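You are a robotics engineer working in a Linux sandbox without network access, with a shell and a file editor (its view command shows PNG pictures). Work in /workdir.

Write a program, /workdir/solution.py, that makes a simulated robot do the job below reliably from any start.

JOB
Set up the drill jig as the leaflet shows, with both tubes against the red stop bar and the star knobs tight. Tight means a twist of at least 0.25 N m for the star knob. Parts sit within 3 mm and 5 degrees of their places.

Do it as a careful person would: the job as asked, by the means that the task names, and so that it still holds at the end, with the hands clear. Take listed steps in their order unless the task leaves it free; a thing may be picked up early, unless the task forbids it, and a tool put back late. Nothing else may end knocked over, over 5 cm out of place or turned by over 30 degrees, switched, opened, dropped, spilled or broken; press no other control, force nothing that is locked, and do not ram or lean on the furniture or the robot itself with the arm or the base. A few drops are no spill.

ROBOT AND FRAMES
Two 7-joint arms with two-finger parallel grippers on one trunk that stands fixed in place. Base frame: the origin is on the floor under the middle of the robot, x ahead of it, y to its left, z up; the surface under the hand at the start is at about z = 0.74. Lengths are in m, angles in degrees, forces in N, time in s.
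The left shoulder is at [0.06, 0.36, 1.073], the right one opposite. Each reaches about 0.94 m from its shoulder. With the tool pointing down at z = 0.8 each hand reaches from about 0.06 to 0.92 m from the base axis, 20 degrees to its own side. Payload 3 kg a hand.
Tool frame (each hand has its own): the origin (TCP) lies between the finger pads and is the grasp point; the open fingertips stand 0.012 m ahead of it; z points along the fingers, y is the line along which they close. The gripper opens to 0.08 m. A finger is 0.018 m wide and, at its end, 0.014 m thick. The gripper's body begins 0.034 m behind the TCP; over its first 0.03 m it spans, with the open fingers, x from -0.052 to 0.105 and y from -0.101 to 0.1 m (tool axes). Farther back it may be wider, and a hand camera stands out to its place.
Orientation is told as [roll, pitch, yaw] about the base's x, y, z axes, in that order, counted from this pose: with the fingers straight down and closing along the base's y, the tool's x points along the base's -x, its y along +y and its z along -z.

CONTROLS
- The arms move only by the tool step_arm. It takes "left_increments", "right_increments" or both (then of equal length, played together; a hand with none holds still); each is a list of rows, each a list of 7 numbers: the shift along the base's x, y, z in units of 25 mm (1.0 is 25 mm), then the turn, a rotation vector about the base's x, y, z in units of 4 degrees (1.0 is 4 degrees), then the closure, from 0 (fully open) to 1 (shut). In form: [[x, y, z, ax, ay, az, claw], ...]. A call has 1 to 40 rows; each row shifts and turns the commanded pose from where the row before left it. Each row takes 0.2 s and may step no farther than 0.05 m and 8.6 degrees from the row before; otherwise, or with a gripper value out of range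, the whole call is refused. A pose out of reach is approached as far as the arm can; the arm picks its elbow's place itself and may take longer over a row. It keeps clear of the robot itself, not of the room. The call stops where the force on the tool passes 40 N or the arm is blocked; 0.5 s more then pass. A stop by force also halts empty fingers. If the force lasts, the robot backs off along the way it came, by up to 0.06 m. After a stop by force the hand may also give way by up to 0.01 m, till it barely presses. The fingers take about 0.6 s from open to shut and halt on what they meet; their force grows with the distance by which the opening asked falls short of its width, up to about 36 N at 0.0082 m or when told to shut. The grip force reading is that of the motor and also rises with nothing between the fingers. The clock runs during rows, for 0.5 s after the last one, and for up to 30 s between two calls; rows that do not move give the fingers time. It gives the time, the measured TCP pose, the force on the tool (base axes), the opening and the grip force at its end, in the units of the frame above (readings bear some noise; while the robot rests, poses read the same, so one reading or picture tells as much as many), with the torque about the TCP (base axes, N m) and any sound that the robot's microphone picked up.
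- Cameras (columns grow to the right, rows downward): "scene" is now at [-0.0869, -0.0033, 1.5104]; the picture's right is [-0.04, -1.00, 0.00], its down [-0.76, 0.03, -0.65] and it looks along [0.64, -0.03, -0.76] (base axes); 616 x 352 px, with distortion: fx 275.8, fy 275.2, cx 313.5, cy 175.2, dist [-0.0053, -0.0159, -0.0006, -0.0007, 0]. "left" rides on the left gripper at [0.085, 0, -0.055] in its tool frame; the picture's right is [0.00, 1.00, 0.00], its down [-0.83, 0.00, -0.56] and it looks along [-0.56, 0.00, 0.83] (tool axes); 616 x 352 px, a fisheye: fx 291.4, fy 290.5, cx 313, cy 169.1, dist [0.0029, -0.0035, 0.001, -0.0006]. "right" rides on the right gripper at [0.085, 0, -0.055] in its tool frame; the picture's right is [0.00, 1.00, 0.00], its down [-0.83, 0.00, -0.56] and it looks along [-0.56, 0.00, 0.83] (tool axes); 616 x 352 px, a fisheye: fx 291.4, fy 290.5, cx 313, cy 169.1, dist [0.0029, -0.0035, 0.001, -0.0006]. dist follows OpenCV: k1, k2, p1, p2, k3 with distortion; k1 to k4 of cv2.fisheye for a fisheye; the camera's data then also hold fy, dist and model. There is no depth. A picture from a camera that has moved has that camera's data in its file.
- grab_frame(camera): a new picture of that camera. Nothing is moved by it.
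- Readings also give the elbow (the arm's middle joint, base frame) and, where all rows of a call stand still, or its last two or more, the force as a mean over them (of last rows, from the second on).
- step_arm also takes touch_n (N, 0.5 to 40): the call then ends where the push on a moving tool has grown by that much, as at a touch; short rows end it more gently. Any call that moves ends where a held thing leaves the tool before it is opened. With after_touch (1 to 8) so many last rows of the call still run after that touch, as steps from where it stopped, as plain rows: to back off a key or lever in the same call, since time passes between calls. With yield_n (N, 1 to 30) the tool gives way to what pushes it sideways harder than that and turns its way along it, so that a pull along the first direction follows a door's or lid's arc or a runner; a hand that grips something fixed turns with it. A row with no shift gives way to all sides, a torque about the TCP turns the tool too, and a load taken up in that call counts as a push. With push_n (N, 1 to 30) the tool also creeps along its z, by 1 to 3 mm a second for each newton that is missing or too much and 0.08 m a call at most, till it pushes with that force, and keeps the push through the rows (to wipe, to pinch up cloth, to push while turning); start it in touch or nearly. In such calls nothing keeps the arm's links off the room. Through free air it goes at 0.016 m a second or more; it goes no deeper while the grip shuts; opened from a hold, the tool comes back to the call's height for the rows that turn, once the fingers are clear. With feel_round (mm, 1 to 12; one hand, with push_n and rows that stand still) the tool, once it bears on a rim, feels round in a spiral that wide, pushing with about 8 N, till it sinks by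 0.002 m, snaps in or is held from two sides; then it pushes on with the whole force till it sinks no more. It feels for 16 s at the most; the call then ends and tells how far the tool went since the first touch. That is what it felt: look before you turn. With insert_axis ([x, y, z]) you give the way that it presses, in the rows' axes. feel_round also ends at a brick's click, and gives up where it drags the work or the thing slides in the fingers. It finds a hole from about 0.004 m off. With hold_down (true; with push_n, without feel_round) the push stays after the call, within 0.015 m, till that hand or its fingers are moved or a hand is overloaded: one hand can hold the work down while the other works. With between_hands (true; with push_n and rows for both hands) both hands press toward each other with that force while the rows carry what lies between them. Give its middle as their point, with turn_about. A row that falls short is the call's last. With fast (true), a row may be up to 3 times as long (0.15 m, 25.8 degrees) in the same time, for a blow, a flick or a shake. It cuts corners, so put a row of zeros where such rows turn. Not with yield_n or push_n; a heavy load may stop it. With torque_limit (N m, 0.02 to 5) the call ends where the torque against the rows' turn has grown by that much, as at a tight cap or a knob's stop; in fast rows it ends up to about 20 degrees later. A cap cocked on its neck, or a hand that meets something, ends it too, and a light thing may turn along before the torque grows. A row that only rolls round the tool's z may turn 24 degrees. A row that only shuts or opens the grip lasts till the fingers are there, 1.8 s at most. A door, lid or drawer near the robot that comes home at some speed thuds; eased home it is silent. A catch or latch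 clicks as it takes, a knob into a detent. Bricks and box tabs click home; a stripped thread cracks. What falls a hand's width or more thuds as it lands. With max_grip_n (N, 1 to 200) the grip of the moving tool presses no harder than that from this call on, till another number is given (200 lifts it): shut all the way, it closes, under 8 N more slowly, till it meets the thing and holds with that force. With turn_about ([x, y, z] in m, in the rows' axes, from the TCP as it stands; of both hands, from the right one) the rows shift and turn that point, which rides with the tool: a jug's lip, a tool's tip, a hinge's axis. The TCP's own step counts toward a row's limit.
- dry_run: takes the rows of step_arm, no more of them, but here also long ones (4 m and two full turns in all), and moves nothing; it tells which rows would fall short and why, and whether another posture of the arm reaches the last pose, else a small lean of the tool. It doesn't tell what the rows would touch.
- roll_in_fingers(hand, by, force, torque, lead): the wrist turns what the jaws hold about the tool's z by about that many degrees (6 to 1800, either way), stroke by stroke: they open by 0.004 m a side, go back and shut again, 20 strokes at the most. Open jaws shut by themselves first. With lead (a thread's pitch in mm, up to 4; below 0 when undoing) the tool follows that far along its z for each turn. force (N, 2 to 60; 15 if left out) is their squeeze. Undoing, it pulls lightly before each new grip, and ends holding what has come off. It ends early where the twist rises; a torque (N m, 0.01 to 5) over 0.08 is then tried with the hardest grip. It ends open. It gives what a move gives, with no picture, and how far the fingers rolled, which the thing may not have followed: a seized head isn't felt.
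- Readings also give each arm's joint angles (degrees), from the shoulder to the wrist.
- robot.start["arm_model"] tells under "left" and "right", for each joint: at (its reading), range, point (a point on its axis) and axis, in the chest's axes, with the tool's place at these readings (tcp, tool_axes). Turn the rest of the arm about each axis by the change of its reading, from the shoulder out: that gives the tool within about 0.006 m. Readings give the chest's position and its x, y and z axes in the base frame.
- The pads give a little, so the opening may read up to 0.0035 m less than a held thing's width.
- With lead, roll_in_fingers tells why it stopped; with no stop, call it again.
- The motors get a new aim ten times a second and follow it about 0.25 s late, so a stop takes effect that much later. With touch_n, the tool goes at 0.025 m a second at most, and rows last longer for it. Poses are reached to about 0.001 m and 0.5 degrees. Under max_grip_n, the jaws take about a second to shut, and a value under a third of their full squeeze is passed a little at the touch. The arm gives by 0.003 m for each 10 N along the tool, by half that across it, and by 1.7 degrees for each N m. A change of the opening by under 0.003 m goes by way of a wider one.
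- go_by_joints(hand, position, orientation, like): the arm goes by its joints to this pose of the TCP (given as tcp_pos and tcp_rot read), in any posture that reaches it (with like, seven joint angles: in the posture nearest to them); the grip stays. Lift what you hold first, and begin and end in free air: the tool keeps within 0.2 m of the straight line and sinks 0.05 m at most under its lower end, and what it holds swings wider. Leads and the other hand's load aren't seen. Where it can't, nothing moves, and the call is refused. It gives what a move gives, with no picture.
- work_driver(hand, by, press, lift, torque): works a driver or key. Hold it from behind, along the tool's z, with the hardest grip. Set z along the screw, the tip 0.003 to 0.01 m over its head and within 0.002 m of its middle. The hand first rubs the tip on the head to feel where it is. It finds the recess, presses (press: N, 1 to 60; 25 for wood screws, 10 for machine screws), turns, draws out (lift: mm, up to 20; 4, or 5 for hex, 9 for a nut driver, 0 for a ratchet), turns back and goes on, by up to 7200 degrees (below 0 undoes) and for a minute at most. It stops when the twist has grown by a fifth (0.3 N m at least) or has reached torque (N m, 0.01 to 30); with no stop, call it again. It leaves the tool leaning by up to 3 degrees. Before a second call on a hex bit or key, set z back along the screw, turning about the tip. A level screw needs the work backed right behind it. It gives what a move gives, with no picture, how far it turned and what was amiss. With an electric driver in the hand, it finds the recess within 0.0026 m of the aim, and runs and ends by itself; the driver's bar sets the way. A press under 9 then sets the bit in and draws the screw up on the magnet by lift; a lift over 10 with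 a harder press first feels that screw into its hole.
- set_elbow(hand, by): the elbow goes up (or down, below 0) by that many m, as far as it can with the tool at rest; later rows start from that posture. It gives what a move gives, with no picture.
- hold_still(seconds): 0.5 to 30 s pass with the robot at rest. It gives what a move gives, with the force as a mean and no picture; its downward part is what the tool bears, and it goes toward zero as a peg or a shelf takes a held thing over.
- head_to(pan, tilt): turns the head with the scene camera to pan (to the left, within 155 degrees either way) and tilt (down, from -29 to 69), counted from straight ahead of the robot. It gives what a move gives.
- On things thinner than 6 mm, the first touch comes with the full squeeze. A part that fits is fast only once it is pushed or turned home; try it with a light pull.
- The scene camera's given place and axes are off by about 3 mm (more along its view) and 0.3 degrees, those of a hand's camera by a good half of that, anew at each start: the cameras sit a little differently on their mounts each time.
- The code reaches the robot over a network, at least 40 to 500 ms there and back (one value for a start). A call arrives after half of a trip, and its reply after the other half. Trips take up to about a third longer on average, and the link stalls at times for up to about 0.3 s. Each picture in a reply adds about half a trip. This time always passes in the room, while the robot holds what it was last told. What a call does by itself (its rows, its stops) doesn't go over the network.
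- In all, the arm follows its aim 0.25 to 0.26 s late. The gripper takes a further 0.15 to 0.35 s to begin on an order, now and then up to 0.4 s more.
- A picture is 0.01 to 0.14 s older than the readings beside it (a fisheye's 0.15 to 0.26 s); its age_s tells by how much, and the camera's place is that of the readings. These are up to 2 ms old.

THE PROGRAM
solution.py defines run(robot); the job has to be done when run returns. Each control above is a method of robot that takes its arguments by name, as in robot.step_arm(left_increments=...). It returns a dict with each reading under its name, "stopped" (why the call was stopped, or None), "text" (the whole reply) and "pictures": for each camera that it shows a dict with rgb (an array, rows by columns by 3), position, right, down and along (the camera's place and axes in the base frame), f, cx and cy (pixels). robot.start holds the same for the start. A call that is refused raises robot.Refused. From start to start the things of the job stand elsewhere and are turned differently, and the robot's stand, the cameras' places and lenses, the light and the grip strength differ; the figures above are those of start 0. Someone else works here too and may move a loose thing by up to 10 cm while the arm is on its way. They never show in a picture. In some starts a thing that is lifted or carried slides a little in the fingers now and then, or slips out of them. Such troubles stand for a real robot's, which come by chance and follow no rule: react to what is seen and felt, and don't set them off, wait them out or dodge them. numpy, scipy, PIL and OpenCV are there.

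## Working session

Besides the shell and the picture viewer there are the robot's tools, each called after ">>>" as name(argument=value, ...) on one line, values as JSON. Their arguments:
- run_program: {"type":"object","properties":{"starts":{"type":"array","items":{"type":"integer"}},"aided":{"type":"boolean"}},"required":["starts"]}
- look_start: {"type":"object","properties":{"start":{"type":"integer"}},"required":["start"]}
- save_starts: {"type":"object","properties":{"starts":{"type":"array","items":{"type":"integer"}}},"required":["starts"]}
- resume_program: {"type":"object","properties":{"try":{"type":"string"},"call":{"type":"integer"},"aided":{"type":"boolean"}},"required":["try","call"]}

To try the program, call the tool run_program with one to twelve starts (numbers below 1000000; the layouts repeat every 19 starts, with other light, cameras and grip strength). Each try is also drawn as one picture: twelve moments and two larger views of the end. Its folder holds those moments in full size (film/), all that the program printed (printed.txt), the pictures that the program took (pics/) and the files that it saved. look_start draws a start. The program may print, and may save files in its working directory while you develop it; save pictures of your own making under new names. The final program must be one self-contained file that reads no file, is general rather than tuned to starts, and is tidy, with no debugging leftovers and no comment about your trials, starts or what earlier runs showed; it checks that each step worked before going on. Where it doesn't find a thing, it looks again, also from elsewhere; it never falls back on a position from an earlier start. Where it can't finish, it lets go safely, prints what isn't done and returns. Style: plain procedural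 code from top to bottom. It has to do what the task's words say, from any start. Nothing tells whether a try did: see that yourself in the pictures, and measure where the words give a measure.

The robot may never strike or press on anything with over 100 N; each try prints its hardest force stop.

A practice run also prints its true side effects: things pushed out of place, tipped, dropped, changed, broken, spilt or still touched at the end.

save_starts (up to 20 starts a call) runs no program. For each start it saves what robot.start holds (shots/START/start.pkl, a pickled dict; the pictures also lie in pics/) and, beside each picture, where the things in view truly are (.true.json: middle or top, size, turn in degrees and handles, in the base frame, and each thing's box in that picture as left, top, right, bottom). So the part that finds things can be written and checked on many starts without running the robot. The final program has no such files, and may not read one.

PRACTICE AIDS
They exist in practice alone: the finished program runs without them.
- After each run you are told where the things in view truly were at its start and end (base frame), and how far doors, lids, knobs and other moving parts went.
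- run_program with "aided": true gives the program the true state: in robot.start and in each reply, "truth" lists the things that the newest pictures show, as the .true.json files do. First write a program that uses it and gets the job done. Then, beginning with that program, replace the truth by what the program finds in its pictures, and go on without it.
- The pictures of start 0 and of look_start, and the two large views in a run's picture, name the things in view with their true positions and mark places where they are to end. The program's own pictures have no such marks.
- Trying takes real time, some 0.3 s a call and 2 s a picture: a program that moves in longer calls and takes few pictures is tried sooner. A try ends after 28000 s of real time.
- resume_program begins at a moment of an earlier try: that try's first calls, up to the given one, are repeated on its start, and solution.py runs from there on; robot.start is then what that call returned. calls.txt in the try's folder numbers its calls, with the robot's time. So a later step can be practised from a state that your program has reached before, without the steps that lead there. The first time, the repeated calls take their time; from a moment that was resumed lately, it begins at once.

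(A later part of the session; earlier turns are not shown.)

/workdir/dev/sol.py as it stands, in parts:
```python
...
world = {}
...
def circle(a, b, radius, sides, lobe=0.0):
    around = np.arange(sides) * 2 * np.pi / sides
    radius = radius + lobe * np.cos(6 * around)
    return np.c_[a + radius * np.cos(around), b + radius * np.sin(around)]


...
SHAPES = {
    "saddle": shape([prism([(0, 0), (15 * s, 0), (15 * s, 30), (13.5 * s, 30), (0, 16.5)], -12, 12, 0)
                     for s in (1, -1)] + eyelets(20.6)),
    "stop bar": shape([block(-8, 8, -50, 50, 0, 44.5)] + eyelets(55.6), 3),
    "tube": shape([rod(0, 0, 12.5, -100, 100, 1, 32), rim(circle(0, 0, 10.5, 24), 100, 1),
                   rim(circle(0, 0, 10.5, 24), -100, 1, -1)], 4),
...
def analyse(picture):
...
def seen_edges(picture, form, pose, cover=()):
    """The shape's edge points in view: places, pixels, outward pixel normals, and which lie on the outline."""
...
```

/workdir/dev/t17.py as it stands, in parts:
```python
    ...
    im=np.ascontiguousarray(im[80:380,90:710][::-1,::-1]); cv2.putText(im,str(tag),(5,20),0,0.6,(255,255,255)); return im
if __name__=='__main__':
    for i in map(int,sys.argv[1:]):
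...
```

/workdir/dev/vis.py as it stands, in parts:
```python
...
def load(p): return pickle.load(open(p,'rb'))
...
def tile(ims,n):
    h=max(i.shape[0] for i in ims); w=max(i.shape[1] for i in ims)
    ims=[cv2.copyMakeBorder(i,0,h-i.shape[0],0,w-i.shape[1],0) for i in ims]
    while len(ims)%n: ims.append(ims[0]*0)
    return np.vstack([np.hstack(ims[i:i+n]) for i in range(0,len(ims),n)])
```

```bash
cd /workdir && cat src/60_handle.py src/70_job.py; cat dev/trace.py dev/build.sh
```

```text
# ---------------------------------------------------------------------------- picking up and carrying

LOOK_FROM = {"tube": 0.24, "strap": 0.17, "stop bar": 0.17}


def travel(hand, pose, like, load=np.zeros((0, 3))):
    """Takes the hand and its load to the pose: low, and round the things on the way rather than over them."""
    make_way(hand)
    here, along = tool_pose(hand), np.linspace(0, 1, 25)
    points = np.vstack([load, hand_points(opening(hand))])
    yaw = 2 * math.degrees(math.atan2(*Rotation.from_matrix(pose[:3, :3] @ here[:3, :3].T).as_quat(True)[2:]))
    lean = np.radians(turn_between(here, turn("z", -yaw) @ pose))
    ways = []
    for swing, bow in itertools.product((yaw, yaw - math.copysign(360, yaw)), grid(160, 80)):
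        way = np.array([placed_at(turn("z", s * swing) @ spin(s * lean) @ here,
                                  (1 - s) * here[:3, 3] + s * pose[:3, 3] + 4 * s * (1 - s) * bow) for s in along])
        swept = np.array([apply(step, points) for step in way])
        under = swept[..., 2] - room_under(swept.reshape(-1, 3), world["maps"][-1]).reshape(len(way), -1)
        needed = way[:, 2, 3] + (np.maximum(under + 0.012, world["table"] + 0.045) - swept[..., 2]).max(1)
        needed = np.maximum.reduce([needed, np.r_[needed[0], needed[:-1]], np.r_[needed[1:], needed[-1]]])
        way[:, 2, 3] = np.minimum(np.maximum.accumulate(needed), np.maximum.accumulate(needed[::-1])[::-1])
        over_things = (under[1:, :len(load)] > world["table"] + MM).any(1)
        cost = np.linalg.norm(np.diff(way[:, :3, 3], axis=0), axis=1) @ (1 + 4 * over_things) + 3 * way[:, 2, 3].max()
        if abs(swing) < 330 and way[:, 2, 3].max() < world["table"] + 0.22:
            ways.append((cost + abs(swing) / 2000, swing, way))
    refusals = []
    for _, swing, way in sorted(ways, key=lambda item: item[0]):
        if refusals.count(swing) < 4:
            if in_reach(hand, *way, pose):
                return glide(hand, *way, pose, rest=3)
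            refusals.append(swing)
    return go_to(hand, pose, like)


def lower(hand, pose, force):
    """Goes straight to a pose until the force is felt; tells whether it got there without."""
    return glide(hand, pose, stride=4 * MM, touch_n=force)


def let_go(hand, width):
    set_opening(hand, width)
    glide(hand, shift(z=0.06) @ tool_pose(hand))


def note_failure(hold):
    world["failures"].append((hold["hand"], hold["tool"]))


def reach_down(hold):
    """Brings the empty fingers down into a hold; tells whether they got there without meeting anything."""
    hand, above = hold["hand"], shift(z=0.05) @ hold["tool"]
    world["claw"][hand] = 1 - hold["opening"] / 0.08
    if travel(hand, above, hold["angles"]):
        settle(hand, above)
        if lower(hand, hold["tool"], 5):
            settle(hand, hold["tool"])
            return True
        let_go(hand, hold["opening"])
    note_failure(hold)
    return False


def holding(hold):
    """Whether the fingers are as far apart as the part is wide."""
    return -3.5 * MM < opening(hold["hand"]) - hold["width"] < 2.5 * MM


def grip(hold):
    """Shuts the fingers, a few times over if the part has yet to swing round between them."""
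    hand = hold["hand"]
    for _ in range(4):
        world["claw"][hand] = 1.0
        start = 1 - opening(hand) / 0.08
        play(hand, [row(hand)[:6] + [float(claw)] for claw in np.arange(max(start, 0), 1 - hold["width"] / 0.08, 0.08)]
             + [row(hand)] * 2)
        if opening(hand) < hold["width"] + 2.5 * MM:
            break
        set_opening(hand, min(opening(hand) + 6 * MM, hold["opening"]))
    return holding(hold)


def gripping(hand):
    """Whether there is anything at all between the shut fingers."""
    return world["claw"][hand] == 1 and opening(hand) > 3 * MM


def pick_up(thing, pick):
    """Looks at the part from close by and grips it. Returns its pose in the tool frame, or None."""
    hand, kind = pick["hand"], thing["kind"]
    pictures = look_at(hand, middle_of(kind, thing["pose"]), LOOK_FROM.get(kind, 0.15), pick["tool"])
    if not pictures:
        note_failure(pick)
        return None
    pose, score = refit(pictures, thing)
    if score > LEAST_SCORE[kind]:
        change, thing["pose"] = pose @ inverse(thing["pose"]), pose
        pick.update(tool=change @ pick["tool"], part=change @ pick["part"])
        if not reach_down(pick):
            return None
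        miss = apply(inverse(tool_pose(hand)), pick["tool"][:3, 3])
        if grip(pick):
            return shift(miss[0], 0, miss[2]) @ inverse(pick["grasp"])
        let_go(hand, pick["opening"])
        note_failure(pick)
    world["misses"].append((kind, middle_of(kind, thing["pose"])))
    return None


def carry(kind, held, put, pose):
    """Takes the held part to a tool pose over the place where it is to go; tells whether it got there."""
    if travel(put["hand"], pose, put["angles"], apply(held, PART_POINTS[kind])):
        return True
    if gripping(put["hand"]):
        note_failure(put)
    return False


def spare_places(kind, pick):
    """Where a part can be got rid of as it is held: at free spots, or else where it came from."""
    choice = [(pick["name"], pick["grasp"], pick["width"], 0)]
    puts = [dict(put, cost=put["cost"] + 2 * lie) for lie, stop in resting_holds(kind, choice, world["maps"])
            for put in stop.values() if put["hand"] == pick["hand"]]
    return sorted(puts, key=lambda put: put["cost"])[:1] + [pick]


def set_down(kind, held, puts):
    """Stands the held part on the bench at the first of the places that can be reached, and returns that."""
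    for put in puts:
        if carry(kind, held, put, shift(z=0.025) @ put["tool"]) or not gripping(put["hand"]):
            break
    if gripping(put["hand"]):
        here = tool_pose(put["hand"])
        lower(put["hand"], placed_at(here, (*here[:2, 3], put["tool"][2, 3] - 0.008)), 4)
    return put


# ---------------------------------------------------------------------------- putting in place

# How far a part sinks from where it meets its pins, stud or hole.
ENTRY = {"saddle": 0.011, "stop bar": 0.011, "tube": 0.009, "strap": 0.0273, "black bush": 0.0115,
         "brass bush": 0.0115, "star knob": 0.0113}
THREAD_PITCH = 1.25


def come_down(hand, tool, height, depth, force):
    """Lines the tool up at a height over the pose and lowers it till it touches; returns how high it then is."""
    above = shift(z=height) @ tool
    glide(hand, above, stride=0.01, rest=2)
    settle(hand, above)
    lower(hand, shift(z=-depth) @ tool, force)
    return tool_pose(hand)[2, 3] - tool[2, 3]


def press_home(put, tool, entry):
    """Lowers the held part into its seat, where the tool has that pose; tells whether it got there."""
    hand = put["hand"]
    for feel in ({}, {"feel_round": 4}):
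        if come_down(hand, tool, entry + 3 * MM, 3 * MM, 6) > 1.5 * MM and holding(put):
            play(hand, [row(hand)] * 8, push_n=15, insert_axis=[0, 0, -1], **feel)
        if not holding(put) or tool_pose(hand)[2, 3] - tool[2, 3] < 3 * MM:
            return holding(put)
    return False


def tighten(hand):
    """Turns the knob between the fingers down its stud; tells whether it ended tight."""
    for _ in range(6):
        reply = order("roll_in_fingers", hand=hand, by=1800, lead=THREAD_PITCH, torque=0.45, force=20)
        world["claw"][hand] = 1 - opening(hand) / 0.08
        if reply["stopped"]:
            twist = re.search(r"at about ([\d.]+) N m", reply["stopped"])
            return float(twist[1]) > 0.3 if twist else "rose to the torque" in reply["stopped"]
    return False


def put_in_place(kind, held, put):
    """Takes the held part to its seat; tells whether it was felt to go home."""
    hand, tool = put["hand"], put["part"] @ inverse(held)
    if not (carry(kind, held, put, shift(z=ENTRY[kind] + 0.02) @ tool) and holding(put)):
        return False
    if kind == "star knob":
        come_down(hand, tool, ENTRY[kind] + 4 * MM, -3 * MM, 4)
        return holding(put) and tighten(hand)
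    if kind == "tube":
        toward = world["plate"][:3, 1] * MM
        if come_down(hand, shift(*-5 * toward) @ tool, 0.012, 3 * MM, 3) > 6 * MM:
            return False
        play(hand, [row(hand, toward)] * 12, touch_n=5)
        return holding(put)
    return press_home(put, tool, ENTRY[kind])


def move_part(thing, pick, put, to_goal):
    """Moves a loose part as planned; tells whether it was then seen where it was put."""
    hand, kind = pick["hand"], thing["kind"]
    held = pick_up(thing, pick)
    if held is None:
        return False
    world["maps"] = height_maps(without(thing))
    home = to_goal and put_in_place(kind, held, put)
    if not home and gripping(hand):
        put = set_down(kind, held, [put] * (not to_goal) + spare_places(kind, pick))
    lost = not home and not gripping(hand)
    thing.update(pose=tool_pose(hand) @ held if lost else put["part"], leaning=False)
    let_go(hand, min(0.08, max(opening(hand), pick["width"]) + 2 * RELEASE_GAP))
    world["maps"] = height_maps(world["things"])
    if lost:
        return False
    set_opening(hand, 0.08)
    pose, score = refit([take_picture(hand)], thing)
    if score < (SEATED_SCORE if home else LEAST_SCORE)[kind] or home and not in_seat(kind, pose, put["part"]):
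        return False
    thing["pose"] = put["part"] if home else pose
    return True


# ---------------------------------------------------------------------------- finishing a seated part

def best_hold(poses, choices, maps_without, maps=None):
    return min(holds(poses, choices, maps_without, maps).values(), key=lambda hold: hold["cost"], default=None)


def push_to_bar(tube):
    """Pushes a tube's free end with the shut fingertips; tells whether the stop bar was felt to hold it."""
    start, stroke = 0.127, 0.024
    choices = [((roll, yaw), turn("y", roll) @ shift(0, -start, 0.004) @ turn("z", yaw) @ DOWN, 0, abs(roll) / 30)
               for roll in (0, -15, 15, -30, 30) for yaw in (90, -90)]
    hold = best_hold([tube["pose"]], choices, world["maps"])
    if hold is None or not reach_down(dict(hold, opening=0)):
        return False
    hand, toward = hold["hand"], tube["pose"][:3, 1]
    touched = play(hand, [row(hand, toward * 0.8 * MM)] * round(stroke / (0.8 * MM)), touch_n=7)
    end = apply(inverse(tube["pose"]), tool_pose(hand)[:3, 3])[1] + FINGER_HALF_WIDTH
    glide(hand, hold["tool"], shift(z=0.06) @ hold["tool"], stride=0.02)
    return bool(touched) and abs(end + SHAPES["tube"]["corners"][:, 1].max()) < 3.5 * MM


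def try_tightness(knob):
    """Takes hold of a knob on its stud afresh and turns it; tells whether it is tight."""
    hold = best_hold(alike("star knob", knob["pose"]), grasps("star knob", False), height_maps(without(knob)), world["maps"])
    if hold is None or not reach_down(hold):
        return False
    tight = grip(hold) and tighten(hold["hand"])
    let_go(hold["hand"], hold["opening"])
    return tight


def square_strap(strap):
    """Looks at a strap and, while it lies askew on the tubes, grips it in the middle to turn it back."""
    for _ in range(3):
        hold = best_hold(alike("strap", strap["pose"]), grasps("strap", True)[:len(TILTS)],
                         height_maps(without(strap)), world["maps"])
        pictures = look_at(hold["hand"], middle_of("strap", strap["pose"]), LOOK_FROM["strap"], hold["tool"]) if hold else []
        if not pictures or length(turn_between(strap["pose"], refit(pictures, strap)[0])) < 1.5:
            return
        if reach_down(hold):
            grip(hold)
            let_go(hold["hand"], hold["opening"])


# ---------------------------------------------------------------------------- the job

# The leaflet's steps: the part, and its seat on the plate (x, y, z in mm, and its turn).
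STEPS = ([("saddle", x, y, 0, 90) for x in (34, -34) for y in (80, -80)] + [("stop bar", 0, 108.5, 0, 90)]
         + [("tube", x, 1, 34.2, 0) for x in (34, -34)] + [("strap", 0, y, 42.7, 90) for y in (42, -42)]
         + [(kind, x, y, 47.2, 0) for kind, y in (("black bush", 42), ("brass bush", -42)) for x in (34, -34)]
         + [("star knob", 0, y, 58.7, 0) for y in (42, -42)])


def seat_of(step):
    _, x, y, z, yaw = step
    return world["plate"] @ shift(x * MM, y * MM, z * MM) @ turn("z", yaw)


def get_ready(robot):
    """Finds the plate, calibrates the hands' cameras on it and finds the parts; tells whether that worked."""
    cameras = HANDS + ("scene",)
    world.update(robot=robot, reading=robot.start, arms=robot.start["arm_model"],
                 chest=np.array(robot.start["chest position"]), claw={hand: 0.0 for hand in HANDS},
                 bias={camera: np.eye(4) for camera in cameras}, mount={camera: np.eye(4) for camera in cameras},
                 wood={}, table=0.74, plate=shift(1, 0, 0.756), things=[], failures=[], misses=[])
    world["maps"] = height_maps([])
    for hand in HANDS:
        park(hand)
    if not find_plate():
        return False
    world["maps"] = height_maps(world["things"])
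    if not calibrate_hands():
        return False
    take_stock()
    return True


def fetch_out_early():
    """Moves to a free spot each part that the jig would hem in by the time that it is needed."""
    for thing in parts("loose"):
        kind = thing["kind"]
        last = max(number for number, step in enumerate(STEPS) if step[0] == kind)
        jig = parts("fixed") + [{"kind": step[0], "pose": seat_of(step)} for step in STEPS[:last]]
        if any(thing is other for other in world["things"]) and not ways_to_grip(thing, jig):
            move = cheapest(ways_aside(thing))
            if move and not move_part(*move[1:]):
                find_again(thing, seat_of(STEPS[last]))


def secure(thing, seat):
    """Finishes a part that sits in its seat; tells whether it is then done."""
    thing["pose"] = seat
    world["maps"] = height_maps(world["things"])
    if thing["kind"] == "tube":
        return push_to_bar(thing)
    return thing["kind"] != "star knob" or try_tightness(thing)


def seated(kind, seat):
    return next((thing for thing in parts("loose", kind) if in_seat(kind, thing["pose"], seat)), None)


def do_step(step):
    """Gets a part into its seat, looking and planning afresh after each mishap; tells whether it is there."""
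    kind, seat = step[0], seat_of(step)
    mishaps = 0
    for _ in range(16):
        thing = seated(kind, seat)
        if thing and secure(thing, seat):
            thing["state"] = "fitted"
            return True
        if not thing:
            for strap in parts("fitted", "strap"):
                if length(strap["pose"][:2, 3] - seat[:2, 3]) < 0.05:
                    square_strap(strap)
            move = plan(kind, seat)
            if move and move_part(*move[1:]):
                continue
            thing = move[1] if move else None
        mishaps += 1 if thing else 3
        if mishaps > 8:
            break
        if thing:
            find_again(thing, seat)
        if not thing or mishaps % 3 == 0 and not seated(kind, seat):
            take_stock()
    return False


def run(robot):
    if not get_ready(robot):
        print("Nothing is done: the jig's plate was not found.")
        return
    fetch_out_early()
    left_to_do = list(STEPS)
    while left_to_do and do_step(left_to_do[0]):
        left_to_do.pop(0)
    for hand in HANDS:
        park(hand)
    for kind, x, y, _, _ in left_to_do:
        print(f"Not done: the {kind} at ({x}, {y}) mm on the plate.")


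# ======================================================================== development trace
import pickle, time, warnings, traceback
warnings.simplefilter('ignore')
_T = {"calls": 0, "pics": 0, "depth": 0, "n": 0, "truth": {}}
def _f(v):
    if isinstance(v, np.ndarray) and v.shape == (4, 4):
        return "P" + str(np.round(v[:3, 3] * 1000, 1).tolist()) + str(np.round(Rotation.from_matrix(v[:3, :3]).as_euler("xyz", degrees=True)).astype(int).tolist())
    if isinstance(v, np.ndarray): return str(np.round(v, 4).tolist()) if v.size < 10 else "arr"
    if isinstance(v, (float, np.floating)): return "%.3g" % v
        if "rgb" in v: return "pic"
        if "kind" in v: return v["kind"] + ":" + v.get("state", "") + _f(v["pose"])
        if "hand" in v: return "{%s c%.1f w%.0f/%.0f %s}" % (v["hand"], v["cost"], v["width"] * 1000, v["opening"] * 1000, _f(v["tool"] @ DOWN))
        return "dict"
    if isinstance(v, (list, tuple)): return "(" + ", ".join(_f(x) for x in v[:6]) + ")"
    return str(v)
def _say(*a):
    with open("log.txt", "a") as f:
        print(" " * _T["depth"] + "[%d %.0fs]" % (_T["calls"], world.get("reading", {}).get("t", 0)), *a, file=f)
def _rel(hand):
    t = inverse(world["plate"]) @ tool_pose(hand) @ DOWN; r = world["reading"]
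    return hand[0].upper() + _f(t) + " F" + str(r[hand + "_wrist_force"]) + " op%.1f g%.0f" % (r[hand + "_opening"] * 1000, r[hand + "_finger_force"])
_order = order
def order(control, **a):
    _T["calls"] += 1
    try:
        r = _order(control, **a)
    except world["robot"].Refused as e:
        _say("REFUSED", control, str(e)[:200]); raise
    hand = a.get("hand") or ("left" if "left_increments" in a else "right")
    extra = {k: v for k, v in a.items() if not k.endswith("increments") and k != "insert_axis"}
    if control == "grab_frame":
        _T["pics"] += 1
    elif control == "dry_run":
        if "every row is in reach" not in r: _say("dry_run:", str(r)[:120].replace("\n", " "))
    elif r.get("stopped") or (control == "step_arm" and extra) or control == "roll_in_fingers":
        more = {k: v for k, v in r.items() if not k.startswith(("left", "right", "chest", "head", "pictures", "text", "truth", "stopped", "stops so")) and k != "t"}
        _say(control, extra if control == "step_arm" else "", _rel(hand), "STOP " + r["stopped"].replace("the force on the tool changed by as much as was asked", "touch").split("; the commanded")[0][:150] if r.get("stopped") else "", more or "")
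    elif any("sound" in k or "heard" in k for k in r):
        _say("SOUND", {k: v for k, v in r.items() if "sound" in k or "heard" in k})
    return r
def _trace(name, show_args=True, quiet=False):
    inner = globals()[name]
    def outer(*a, **k):
        t = time.process_time()
        if not quiet: _say(name, _f(a) if show_args else "")
        _T["depth"] += 1
        try: r = inner(*a, **k)
        finally: _T["depth"] -= 1
        _say(name, _f(a) if quiet and show_args else "", "->", _f(r), "cpu%.0f" % (time.process_time() - t) if time.process_time() - t > 3 else "")
        return r
    globals()[name] = outer
for _n in "find_again take_stock do_step move_part fetch_out_early".split():
    if _n in globals(): _trace(_n, _n in ("do_step", "find_again"))
for _n in "find_plate calibrate feel_plate plan pick_up carry put_in_place set_down push_to_bar try_tightness hunt rake".split():
    if _n in globals(): _trace(_n, False, True)
def _slim(p): return {k: p[k] for k in ("rgb", "f", "fy", "cx", "cy", "dist", "model", "camera", "given", "pose", "free")}
def _state(): return {k: v for k, v in world.items() if k not in ("robot", "reading", "maps")}
def _keep(name, **data):
    _T["n"] += 1
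    pickle.dump(dict(data, world=_state(), truth=world["reading"].get("truth")), open("%s_%03d.pkl" % (name, _T["calls"]), "wb"))
_refit = refit
def refit(pictures, thing):
    pose, score = _refit(pictures, thing)
    _say("refit", thing["kind"], len(pictures), "moved", np.round((pose[:3, 3] - thing["pose"][:3, 3]) * 1000, 1), np.round(turn_between(thing["pose"], pose), 1), "score %.2f" % score, _f(pose))
    _keep("refit", pics=[_slim(p) for p in pictures], thing=thing, pose=pose, score=score)
    return pose, score
_find_parts = find_parts
def find_parts(pictures, kind, count, area, others):
    found = _find_parts(pictures, kind, count, area, others)
    if len(pictures) < 6:
        _keep("find", pics=[_slim(p) for p in pictures], kind=kind, area=area, found=found)
        _say("find_parts", _f(found))
    elif kind == next(iter(missing_parts()), None) and _T.get("kept") != _T["calls"]:
        _T["kept"] = _T["calls"]; _keep("survey", pics=[_slim(p) for p in pictures])
    return found
_carry = carry
def carry(kind, held, put, pose):
    def look():
        if "truth" not in world["reading"] or not gripping(put["hand"]): return
        picture = take_picture(put["hand"]); tool = tool_pose(put["hand"]); tr = _truth(kind, tool[:3, 3])
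        if tr: _say("TRUE in hand", kind, np.round((apply(inverse(tool), np.array(tr["centre"])) - middle_of(kind, held)) * 1000, 1), "tilt", tr["tilt"], "yaw", tr["yaw"], "op%.1f" % (opening(put["hand"]) * 1000))
        _keep("hand", pics=[_slim(picture)], kind=kind, held=held, tool=tool, opening=opening(put["hand"]))
    look(); r = _carry(kind, held, put, pose); look()
    return r
def _truth(kind, near):
    things = [t for t in world["reading"].get("truth") or [] if kind.split()[-1] in t["name"].split()[-1]]
    return min(things, key=lambda t: length(np.array(t["centre"]) - near)) if things else None
_stock = take_stock
def take_stock(*a):
    _stock(*a)
    for th in parts("loose"): _say("   ", _f(th))
    _say("missing", missing_parts())
_step = do_step
def do_step(step):
    pickle.dump(_state(), open("world_%02d_call%d.pkl" % (STEPS.index(step), _T["calls"]), "wb"))
    return _step(step)
_run = run
def run(robot):
    try: _run(robot)
    except Exception: _say(traceback.format_exc()); raise
    _say("END")
#!/bin/bash
# usage: build.sh [extra files...]
cd /workdir; cat src/*.py > dev/sol.py; cat src/*.py "$@" > solution.py; python3 -c "import ast;ast.parse(open('solution.py').read())"
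```

```bash
cd /workdir && grep -n "STOP\|REFUSED\|False\|None" runs/017_start38/log.txt | cut -c1-240 | grep -v "touch" | head -40; echo; grep -n "strap" runs/017_start50/log.txt | head -30 | cut -c1-240; ls runs/017_start50 | head -80 | tr '\n' ' '
```

```text
9:[92 143s] take_stock  -> None cpu17
27:[92 143s] fetch_out_early  -> None cpu21
57:   [146 284s] step_arm {'push_n': 15, 'feel_round': 4} LP[33.3, -81.7, 18.5][0, 0, 0] F[-1.4, 0.1, 0.6] op23.9 g39 STOP stopped in row 8 (left hand): it sank and bears again, or is held from two sides {'the left tool went since the first
69:    [162 308s] dry_run: {'stopped': None, 'text': 'left hand would fall short: row 20, 21, 22, 23, 24, 25 (row 20: joint 7 at its end (1 is at t
70:    [163 308s] dry_run: {'stopped': None, 'text': 'left hand would fall short: row 20, 21, 22, 23, 24, 25 (row 20: joint 7 at its end (1 is at t
124: [249 467s] push_to_bar  -> False 
128: [262 486s] find_again  -> None 
143:  [291 542s] step_arm {} LP[-12.9, 49.5, 70.9][0, 0, -73] F[0.9, 4.0, 0.6] op0.0 g1 STOP stopped in row 29 (left hand): the force on the tool passed its limit at 40 N (the readings are from after the stop) 
144: [291 542s] push_to_bar  -> False 
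147: [304 560s] find_again  -> None 
153: [313 586s] plan  -> None 
155: [357 648s] take_stock  -> None cpu9
172:    [370 676s] dry_run: {'stopped': None, 'text': 'right hand would fall short: row 13, 14, 15, 16, 17, 18, 19, 20, 21, 22, 23, 24, 25, 26 (row 
173:    [371 676s] dry_run: {'stopped': None, 'text': 'right hand would fall short: row 15, 16, 17, 18, 19, 20, 21, 22, 23, 24, 25, 26 (row 15: join
174:    [372 676s] dry_run: {'stopped': None, 'text': 'right hand would fall short: row 14, 15, 16, 17, 18, 19, 20, 21, 22, 23, 24, 25, 26 (row 14: 
193:    [402 736s] dry_run: {'stopped': None, 'text': 'left hand would fall short: row 19, 20, 21, 22, 23, 24, 25, 26 (row 19: joint 7 at its end (1
194:    [403 736s] dry_run: {'stopped': None, 'text': 'left hand would fall short: row 19, 20, 21, 22, 23, 24, 25, 26 (row 19: joint 7 at its end (1
200:   [415 759s] step_arm {'push_n': 15, 'feel_round': 4} LP[-1.8, 40.4, 58.4][0, 0, 0] F[-3.5, 0.6, 1.6] op25.5 g40 STOP stopped in row 8 (left hand): it sank and bears again, or is held from two sides {'the left tool went since the first
217:   [440 808s] step_arm {'push_n': 15, 'feel_round': 4} LP[-1.5, -43.9, 57.8][0, 0, 0] F[-0.2, -0.1, 0.0] op25.9 g40 STOP stopped in row 8 (left hand): it sank and bears again, or is held from two sides {'the left tool went since the fir
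239: [478 866s] plan  -> (18.8, black bush:looseP[714.4, -67.3, 749.4][2, 90, 0], {right c4.8 w12/26 P[715.0, -67.3, 757.7][0, 15, -2]}, {right c2.7 w12/19 P[469.9, -65.2, 757.7][0, 15, 120]}, False) cpu5
289:    [575 1035s] dry_run: {'stopped': None, 'text': 'right hand would fall short: row 21, 22, 23, 24, 25 (row 21: joint 7 at its end (1 is at the 
290:    [576 1035s] dry_run: {'stopped': None, 'text': 'right hand would fall short: row 21, 22, 23, 24, 25 (row 21: joint 7 at its end (1 is at the 
291:    [577 1035s] dry_run: {'stopped': None, 'text': 'right hand would fall short: row 19, 20, 21, 22, 23, 24, 25 (row 19: joint 7 at its end (1 is
292:    [578 1035s] dry_run: {'stopped': None, 'text': 'right hand would fall short: row 19, 20, 21, 22, 23, 24, 25 (row 19: joint 7 at its end (1 is
313:   [612 1268s] roll_in_fingers  RP[-1.3, 42.6, 93.6][0, 0, 11] F[0.4, 0.4, 0.4] op54.0 g0 STOP the twist at the wrist rose to the torque asked for {'fingers rolled': 254.0, 'strokes': 4}
317:  [617 1272s] dry_run: {'stopped': None, 'text': 'right hand would fall short: row 21, 22, 23, 24, 25, 26 (row 21: joint 7 at its end (1 is at 
319:  [626 1306s] roll_in_fingers  RP[0.0, 42.7, 94.1][0, 0, -174] F[-0.6, 0.0, 0.2] op55.4 g0 STOP the twist at the wrist rose to the torque asked for {'fingers rolled': 21.0, 'strokes': 2}
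334:   [648 1513s] roll_in_fingers  RP[0.0, -41.2, 93.5][0, 0, 27] F[1.4, -0.2, 0.8] op55.5 g0 STOP the twist at the wrist rose to the torque asked for {'fingers rolled': 260.0, 'strokes': 4}
338:  [653 1517s] dry_run: {'stopped': None, 'text': 'right hand would fall short: row 23, 24, 25, 26 (row 23: joint 7 at its end (1 is at the shou
340:  [659 1543s] roll_in_fingers  RP[-0.7, -41.5, 95.1][1, -1, -154] F[0.0, -0.4, 0.0] op54.4 g0 STOP the twist at the wrist rose to the torque asked for {'fingers rolled': 1.0, 'strokes': 2}

11:[92 165s]     strap:looseP[700.7, 54.4, 740.0][0, 0, 22]
12:[92 165s]     strap:looseP[775.9, 321.9, 740.0][0, 0, -9]
138:[275 558s] do_step ((strap, 0, 42, 42.7, 90))
139: [275 558s] plan  -> (8.46, strap:looseP[700.7, 54.4, 740.0][0, 0, 22], {right c0.5 w26/56 P[700.7, 54.4, 755.0][0, 0, 142]}, {right c0.0 w26/33 P[404.9, -89.1, 755.0][0, 0, -150]}, False) cpu4
141:   [280 571s] refit strap 1 moved [-0.2  0.6  0. ] [0.  0.  0.2] score 0.26 P[700.5, 55.1, 740.0][0, 0, 23]
144: [280 571s] find_again (strap:looseP[700.7, 54.4, 740.0][0, 0, 22], P[568.8, 42.8, 798.7][0, 0, 90])
145:  [293 594s] find_parts (strap:looseP[700.5, 54.7, 740.0][0, 0, 22])
147: [293 594s] plan  -> (8.46, strap:looseP[700.5, 54.7, 740.0][0, 0, 22], {right c0.5 w26/56 P[700.5, 54.7, 755.0][0, 0, 142]}, {right c0.0 w26/33 P[404.9, -89.1, 755.0][0, 0, -150]}, False) cpu4
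149:   [298 610s] refit strap 1 moved [ 0.3 -0.4  0. ] [0.  0.  0.1] score 0.26 P[700.8, 54.3, 740.0][0, 0, 23]
152: [298 610s] find_again (strap:looseP[700.5, 54.7, 740.0][0, 0, 22], P[568.8, 42.8, 798.7][0, 0, 90])
153:  [311 634s] find_parts (strap:looseP[700.5, 54.6, 740.0][0, 0, 22])
156:  [354 699s]     strap:looseP[776.0, 322.1, 740.0][0, 0, 171]
157:  [354 699s]     strap:looseP[700.6, 54.4, 740.0][0, 0, 22]
166: [354 699s] plan  -> (8.46, strap:looseP[700.6, 54.4, 740.0][0, 0, 22], {right c0.5 w26/56 P[700.6, 54.4, 755.0][0, 0, 142]}, {right c0.0 w26/33 P[404.9, -89.1, 755.0][0, 0, -150]}, False) cpu3
168:   [357 714s] refit strap 1 moved [ 0.4 -0.1  0. ] [0.  0.  0.1] score 0.25 P[701.0, 54.3, 740.0][0, 0, 23]
171: [357 714s] find_again (strap:looseP[700.6, 54.4, 740.0][0, 0, 22], P[568.8, 42.8, 798.7][0, 0, 90])
172:  [370 740s] find_parts (strap:looseP[700.5, 54.6, 740.0][0, 0, 22])
175:  [413 807s]     strap:looseP[776.3, 321.6, 740.0][0, 0, -9]
176:  [413 807s]     strap:looseP[700.8, 54.3, 740.0][0, 0, 22]
187: [455 879s]     strap:looseP[776.0, 321.6, 740.0][0, 0, 171]
188: [455 879s]     strap:looseP[700.7, 54.4, 740.0][0, 0, 22]
196: [455 879s] plan  -> (8.46, strap:looseP[700.7, 54.4, 740.0][0, 0, 22], {right c0.5 w26/56 P[700.7, 54.4, 755.0][0, 0, 142]}, {right c0.0 w26/33 P[404.9, -89.1, 755.0][0, 0, -150]}, False) cpu3
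198:   [460 898s] refit strap 1 moved [-0.3  0.6  0. ] [0. 0. 0.] score 0.26 P[700.4, 55.0, 740.0][0, 0, 22]
201: [460 898s] find_again (strap:looseP[700.7, 54.4, 740.0][0, 0, 22], P[568.8, 42.8, 798.7][0, 0, 90])
202:  [473 922s] find_parts (strap:looseP[708.8, 34.7, 740.0][0, 0, 22])
204: [473 922s] plan  -> (8.7, strap:looseP[708.8, 34.7, 740.0][0, 0, 22], {left c0.7 w26/80 P[708.8, 34.7, 755.0][0, 0, -28]}, {left c0.0 w26/33 P[404.9, -89.1, 755.0][0, 0, 30]}, False) cpu4
206:   [477 933s] refit strap 1 moved [-0.4  0.3  0. ] [ 0.  -0.  -0.3] score 0.42 P[708.4, 35.0, 740.0][0, 0, 22]
209: [477 933s] find_again (strap:looseP[708.8, 34.7, 740.0][0, 0, 22], P[568.8, 42.8, 798.7][0, 0, 90])
210:  [489 954s] find_parts (strap:looseP[687.8, 85.0, 740.0][0, 0, 23])
212: [489 954s] plan  -> (11.3, strap:looseP[776.0, 321.6, 740.0][0, 0, 171], {left c2.5 w26/80 P[775.7, 321.4, 755.0][0, -5, 31]}, {left c0.8 w26/33 P[405.2, -89.3, 755.0][0, -5, 150]}, False) cpu3
calls.txt film film.png find_293.pkl find_311.pkl find_370.pkl find_473.pkl find_489.pkl find_592.pkl find_651.pkl find_710.pkl find_813.pkl find_872.pkl hand_102.pkl hand_105.pkl hand_124.pkl hand_127.pkl hand_149.pkl hand_153.pkl hand_174.pkl hand_177.pkl hand_199.pkl hand_202.pkl hand_225.pkl hand_228.pkl hand_255.pkl hand_258.pkl hand_503.pkl hand_507.pkl hand_524.pkl hand_527.pkl log.txt pics printed.txt refit_095.pkl refit_111.pkl refit_115.pkl refit_134.pkl refit_138.pkl refit_163.pkl refit_168.pkl refit_186.pkl refit_191.pkl refit_209.pkl refit_214.pkl refit_236.pkl refit_249.pkl refit_266.pkl refit_280.pkl refit_298.pkl refit_357.pkl refit_460.pkl refit_477.pkl refit_493.pkl refit_512.pkl refit_517.pkl refit_534.pkl refit_580.pkl refit_638.pkl refit_697.pkl refit_800.pkl refit_859.pkl refit_918.pkl solution.py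 survey_092.pkl survey_354.pkl survey_413.pkl survey_455.pkl survey_577.pkl survey_635.pkl survey_694.pkl survey_753.pkl survey_795.pkl survey_856.pkl survey_915.pkl world_00_call92.pkl world_01_call111.pkl world_02_call134.pkl world_03_call163.pkl world_04_call186.pkl 
```

```bash
cd /workdir && cat dev/vis.py; sed -n 105,175p runs/017_start38/log.txt | cut -c1-260
```

```text
import numpy as np, cv2, pickle, json
def project(pic,P):
    P=np.asarray(P,float); d=P-np.asarray(pic['position'])
    x=d@np.asarray(pic['right']); y=d@np.asarray(pic['down']); z=d@np.asarray(pic['along'])
    k=pic['dist']
    if pic['model']=='fisheye':
        r=np.hypot(x,y)+1e-12; th=np.arctan2(r,z); t2=th*th
        s=th*(1+t2*(k[0]+t2*(k[1]+t2*(k[2]+t2*k[3]))))/r
        u,v=x*s,y*s
    else:
        z=np.maximum(z,1e-3); a,b=x/z,y/z; r2=np.minimum(a*a+b*b,3); g=1+r2*(k[0]+r2*(k[1]+r2*k[4]))
        u=a*g+2*k[2]*a*b+k[3]*(r2+2*a*a); v=b*g+k[2]*(r2+2*b*b)+2*k[3]*a*b
    return np.stack([pic['cx']+pic['f']*u,pic['cy']+pic['fy']*v],-1)
def rays(pic,uv):
    uv=np.asarray(uv,float); u=(uv[...,0]-pic['cx'])/pic['f']; v=(uv[...,1]-pic['cy'])/pic['fy']; k=pic['dist']
    if pic['model']=='fisheye':
        rd=np.hypot(u,v)+1e-12; th=rd.copy()
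        for _ in range(5):
            t2=th*th; th=rd/(1+t2*(k[0]+t2*(k[1]+t2*(k[2]+t2*k[3]))))
        x,y,z=u/rd*np.sin(th),v/rd*np.sin(th),np.cos(th)
    else:
        a,b=u.copy(),v.copy()
        for _ in range(6):
            r2=a*a+b*b; g=1+r2*(k[0]+r2*(k[1]+r2*k[4]))
            a,b=(u-2*k[2]*a*b-k[3]*(r2+2*a*a))/g,(v-k[2]*(r2+2*b*b)-2*k[3]*a*b)/g
        n=np.sqrt(a*a+b*b+1); x,y,z=a/n,b/n,1/n
    return x[...,None]*pic['right']+y[...,None]*pic['down']+z[...,None]*pic['along']
def on_plane(pic,uv,z):
    d=rays(pic,uv); c=np.asarray(pic['position']); return c+d*((z-c[2])/d[...,2])[...,None]
def ortho(pic,c,half,res,z,grid=None):
    hx,hy=half if np.ndim(half) else (half,half)
    xs=c[0]+hx-np.arange(int(2*hx/res))*res; ys=c[1]+hy-np.arange(int(2*hy/res))*res
    P=np.stack([*np.meshgrid(xs,ys,indexing='ij'),np.full((len(xs),len(ys)),z)],-1)
    uv=project(pic,P).astype(np.float32)
    im=cv2.remap(np.ascontiguousarray(pic['rgb'][:,:,::-1]),uv[...,0],uv[...,1],cv2.INTER_CUBIC)
    if grid:
        for x in np.arange(np.ceil(xs[-1]/grid)*grid,xs[0],grid):
            i=int(round((xs[0]-x)/res)); cv2.line(im,(0,i),(12,i),(0,255,255),1); cv2.putText(im,'%.0f'%(x*1000),(14,i+4),0,0.35,(0,255,255),1)
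            for y in np.arange(np.ceil(ys[-1]/grid)*grid,ys[0],grid):
                j=int(round((ys[0]-y)/res)); cv2.circle(im,(j,i),1,(0,255,0),-1)
        for y in np.arange(np.ceil(ys[-1]/grid)*grid,ys[0],grid):
            j=int(round((ys[0]-y)/res)); cv2.line(im,(j,0),(j,10),(0,255,255),1); cv2.putText(im,'%.0f'%(y*1000),(j-10,22),0,0.35,(0,255,255),1)
    return im
def load(p): return pickle.load(open(p,'rb'))
def truths(i):
    T={}
    for c in ['scene','left','right']:
        for t in json.load(open(f'/workdir/shots/{i}/pics/000_{c}.true.json'))['things']:
            T[(t['name'],tuple(t['centre']))]=t
    return list(T.values())
def tile(ims,n):
    h=max(i.shape[0] for i in ims); w=max(i.shape[1] for i in ims)
    ims=[cv2.copyMakeBorder(i,0,h-i.shape[0],0,w-i.shape[1],0) for i in ims]
    while len(ims)%n: ims.append(ims[0]*0)
    return np.vstack([np.hstack(ims[i:i+n]) for i in range(0,len(ims),n)])
  [213 404s] put_in_place  -> True 
  [217 410s] refit stop bar 1 moved [-1.1  0.4  0. ] [ 0.   0.  -0.1] score 1.03 P[619.9, 111.0, 756.3][0, 0, -90]
 [217 410s] move_part  -> True 
[217 410s] do_step  -> True 
[217 410s] do_step ((tube, 34, 1, 34.2, 0))
 [217 410s] plan  -> (0.253, tube:looseP[749.0, -339.3, 754.4][0, 0, 170], {right c0.3 w25/45 P[749.0, -339.3, 758.9][0, 0, 80]}, {right c0.0 w25/32 P[654.4, 3.0, 794.9][0, 0, 90]}, True) 
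 [217 410s] move_part 
   [222 418s] refit tube 1 moved [ 0.4 -0.9 -0. ] [-0.   0.  -0.1] score 0.93 P[749.4, -340.2, 754.4][0, 0, 170]
   [229 432s] step_arm {'touch_n': 5} RP[131.0, -341.0, 3.2][0, 0, 80] F[0.7, 0.4, -0.4] op44.8 g0  
  [231 435s] pick_up  -> P[-0.1, 0.0, 4.7][-180, 0, -90] 
   [232 435s] TRUE in hand tube [0.4 0.1 2.3] tilt 0 yaw 80.0 op24.5
   [234 443s] carry  -> True 
   [235 443s] TRUE in hand tube [ 0.2 -0.6  1.6] tilt 1 yaw 90.0 op24.5
   [238 447s] step_arm {'touch_n': 3} RP[33.9, -3.9, 41.3][0, 0, 90] F[0.6, -0.3, -2.6] op24.5 g40 STOP stopped in row 4 (right hand): touch 
   [239 449s] step_arm {'touch_n': 5} RP[34.4, 0.7, 41.6][0, 0, 90] F[1.0, -0.5, -3.0] op24.3 g40 STOP stopped in row 8 (right hand): touch 
  [239 449s] put_in_place  -> True 
  [243 454s] refit tube 1 moved [0.1 2.2 0. ] [0.  0.  0.1] score 0.71 P[654.5, 5.1, 790.4][0, 0, 0]
 [243 454s] move_part  -> True 
  [247 465s] step_arm {'touch_n': 5} RP[34.8, -127.0, 50.9][0, 0, 90] F[-0.5, -0.1, -2.3] op22.8 g40 STOP stopped in row 12 (right hand): touch 
 [249 467s] push_to_bar  -> False 
 [249 467s] find_again (tube:looseP[654.4, 3.0, 790.4][0, 0, 0], P[654.4, 3.0, 790.4][0, 0, 0])
  [262 486s] refit tube 3 moved [-2.1  0.3  0.8] [-0.   0.  -0.4] score 0.24 P[652.3, 3.3, 791.2][0, 0, -1]
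  [262 486s] find_parts (tube:looseP[796.8, 96.6, 772.7][-8, -1, -5])
 [262 486s] find_again  -> None 
 [262 486s] plan  -> (0.0116, tube:looseP[640.2, -298.1, 772.9][0, 0, 0], {right c0.0 w25/45 P[640.2, -298.1, 777.4][0, 0, 90]}, {right c0.0 w25/32 P[654.4, 3.0, 794.9][0, 0, 90]}, True) 
 [262 486s] move_part 
   [263 489s] SOUND {'heard': 'thud'}
   [268 498s] refit tube 1 moved [ 0.4 -1.5 -0. ] [-0.   0.  -0.1] score 0.77 P[640.6, -299.6, 772.9][0, 0, 0]
   [273 510s] step_arm {'touch_n': 5} RP[21.7, -302.3, 21.0][0, 1, 90] F[0.5, 0.4, -0.3] op45.2 g0  
  [275 514s] pick_up  -> P[0.5, 0.0, 4.4][-180, 0, -90] 
   [276 514s] TRUE in hand tube [ 0.6 -0.3  2.8] tilt 9 yaw -90.0 op24.1
   [278 521s] carry  -> True 
   [279 521s] TRUE in hand tube [ 0.5 -0.2  3.1] tilt 9 yaw -90.0 op24.1
   [282 525s] step_arm {'touch_n': 3} RP[33.8, -3.0, 41.7][0, 0, 90] F[-0.3, -0.3, -2.0] op24.1 g40 STOP stopped in row 4 (right hand): touch 
   [283 527s] step_arm {'touch_n': 5} RP[33.7, -0.3, 42.1][0, 0, 90] F[0.1, -0.4, -2.9] op24.1 g40 STOP stopped in row 7 (right hand): touch 
  [283 527s] put_in_place  -> True 
  [287 531s] refit tube 1 moved [-0.1  1.2  0. ] [0. 0. 0.] score 0.71 P[654.3, 4.1, 790.4][0, 0, 0]
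 [287 531s] move_part  -> True 
  [291 542s] step_arm {} LP[-12.9, 49.5, 70.9][0, 0, -73] F[0.9, 4.0, 0.6] op0.0 g1 STOP stopped in row 29 (left hand): the force on the tool passed its limit at 40 N (the readings are from after the stop) 
 [291 542s] push_to_bar  -> False 
 [291 542s] find_again (tube:looseP[654.4, 3.0, 790.4][0, 0, 0], P[654.4, 3.0, 790.4][0, 0, 0])
  [304 560s] refit tube 3 moved [ 0.1 -0.1  1.6] [-0.   0.  -0.2] score 0.77 P[654.5, 2.9, 792.0][0, 0, -1]
 [304 560s] find_again  -> None 
  [310 577s] step_arm {'touch_n': 5} RP[34.6, -126.3, 39.6][0, 0, -90] F[0.1, -0.5, 0.6] op0.0 g28  
  [312 584s] step_arm {'touch_n': 7} RP[34.7, -107.2, 38.4][0, 0, -90] F[0.0, -0.4, -0.4] op0.0 g27 STOP stopped in row 28 (right hand): touch 
 [313 586s] push_to_bar  -> True 
[313 586s] do_step  -> True cpu4
[313 586s] do_step ((tube, -34, 1, 34.2, 0))
 [313 586s] plan  -> None 
 [313 586s] take_stock 
 [357 648s] take_stock  -> None cpu9
 [357 648s]     strap:looseP[430.9, 285.9, 740.2][0, 0, -6]
 [357 648s]     strap:looseP[736.2, 411.4, 740.2][0, 0, 149]
 [357 648s]     tube:looseP[425.2, -503.0, 753.4][1, 0, 90]
 [357 648s]     star knob:looseP[552.2, -439.2, 740.2][0, 0, 55]
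 [357 648s]     star knob:looseP[437.8, -246.6, 740.2][0, 0, 2]
 [357 648s]     brass bush:looseP[747.9, -93.6, 740.2][0, 0, 0]
 [357 648s]     brass bush:looseP[419.3, -125.8, 740.2][0, 0, 0]
 [357 648s]     black bush:looseP[436.0, -350.9, 740.2][0, 0, 0]
 [357 648s]     black bush:looseP[714.4, -67.3, 749.4][2, 90, 0]
 [357 648s] missing {}
 [357 648s] plan  -> (0.174, tube:looseP[425.2, -503.0, 753.4][1, 0, 90], {right c0.2 w25/45 P[425.3, -503.0, 757.9][0, 1, 0]}, {right c0.0 w25/32 P[586.4, 3.3, 794.9][0, 0, 90]}, True) 
 [357 648s] move_part 
   [362 662s] refit tube 1 moved [-0.6 -0.4  0. ] [-0.  -0.   0.6] score 0.94 P[424.6, -503.3, 753.4][1, 0, 90]
   [367 674s] step_arm {'touch_n': 5} RP[-193.5, -506.8, 1.6][0, 1, 0] F[0.2, 0.7, -0.3] op45.1 g0  
  [368 676s] pick_up  -> P[-0.2, 0.0, 4.0][-180, 0, -90] 
   [369 676s] TRUE in hand tube [ 0.6 -2.7  1.5] tilt 11 yaw 0.0 op24.3
    [370 676s] dry_run: {'stopped': None, 'text': 'right hand would fall short: row 13, 14, 15, 16, 17, 18, 19, 20, 21, 22, 23, 24, 25, 26 (row 
    [371 676s] dry_run: {'stopped': None, 'text': 'right hand would fall short: row 15, 16, 17, 18, 19, 20, 21, 22, 23, 24, 25, 26 (row 15: join
    [372 676s] dry_run: {'stopped': None, 'text': 'right hand would fall short: row 14, 15, 16, 17, 18, 19, 20, 21, 22, 23, 24, 25, 26 (row 14: 
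   [374 685s] carry  -> True 
```

```bash
mkdir -p /workdir/my && cd /workdir/dev && cat > show.py <<'EOF'
"""show.py out.png file.pkl ... : draws the fitted pose on saved pictures"""
import sys, pickle, numpy as np, cv2
from vis import tile
import sol as S
def restore(d):
    S.world.clear(); S.world.update(d['world'])
    return [S.analyse(dict(p)) for p in d['pics']]
def draw(p, items, scale=1.5):
    im = cv2.resize(np.ascontiguousarray(p['rgb'][:, :, ::-1]), None, fx=scale, fy=scale, interpolation=cv2.INTER_CUBIC)
    for kind, pose, col in items:
        _, px, _, _ = S.seen_edges(p, S.SHAPES[kind], pose)
        for u, v in px:
            cv2.circle(im, (int((u + .5) * scale), int((v + .5) * scale)), 1, col, -1)
    return im
if __name__ == '__main__':
    ims = []
    for f in sys.argv[2:]:
        d = pickle.load(open(f, 'rb'))
        for p in restore(d):
            items = [(d['thing']['kind'], d['pose'], (0, 255, 0))] if 'thing' in d else [(t['kind'], t['pose'], (0, 255, 0)) for t in d.get('found', [])]
            im = draw(p, items); cv2.putText(im, f.split('/')[-1] + ' %.2f' % d.get('score', 0), (5, 18), 0, 0.6, (0, 255, 255), 2); ims.append(im)
    cv2.imwrite(sys.argv[1], tile(ims, 2))
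EOF
OMP_NUM_THREADS=1 python3 show.py ../my/s1.png ../runs/017_start50/refit_{280,477,493,580}.pkl
```

```text
(no output)
```

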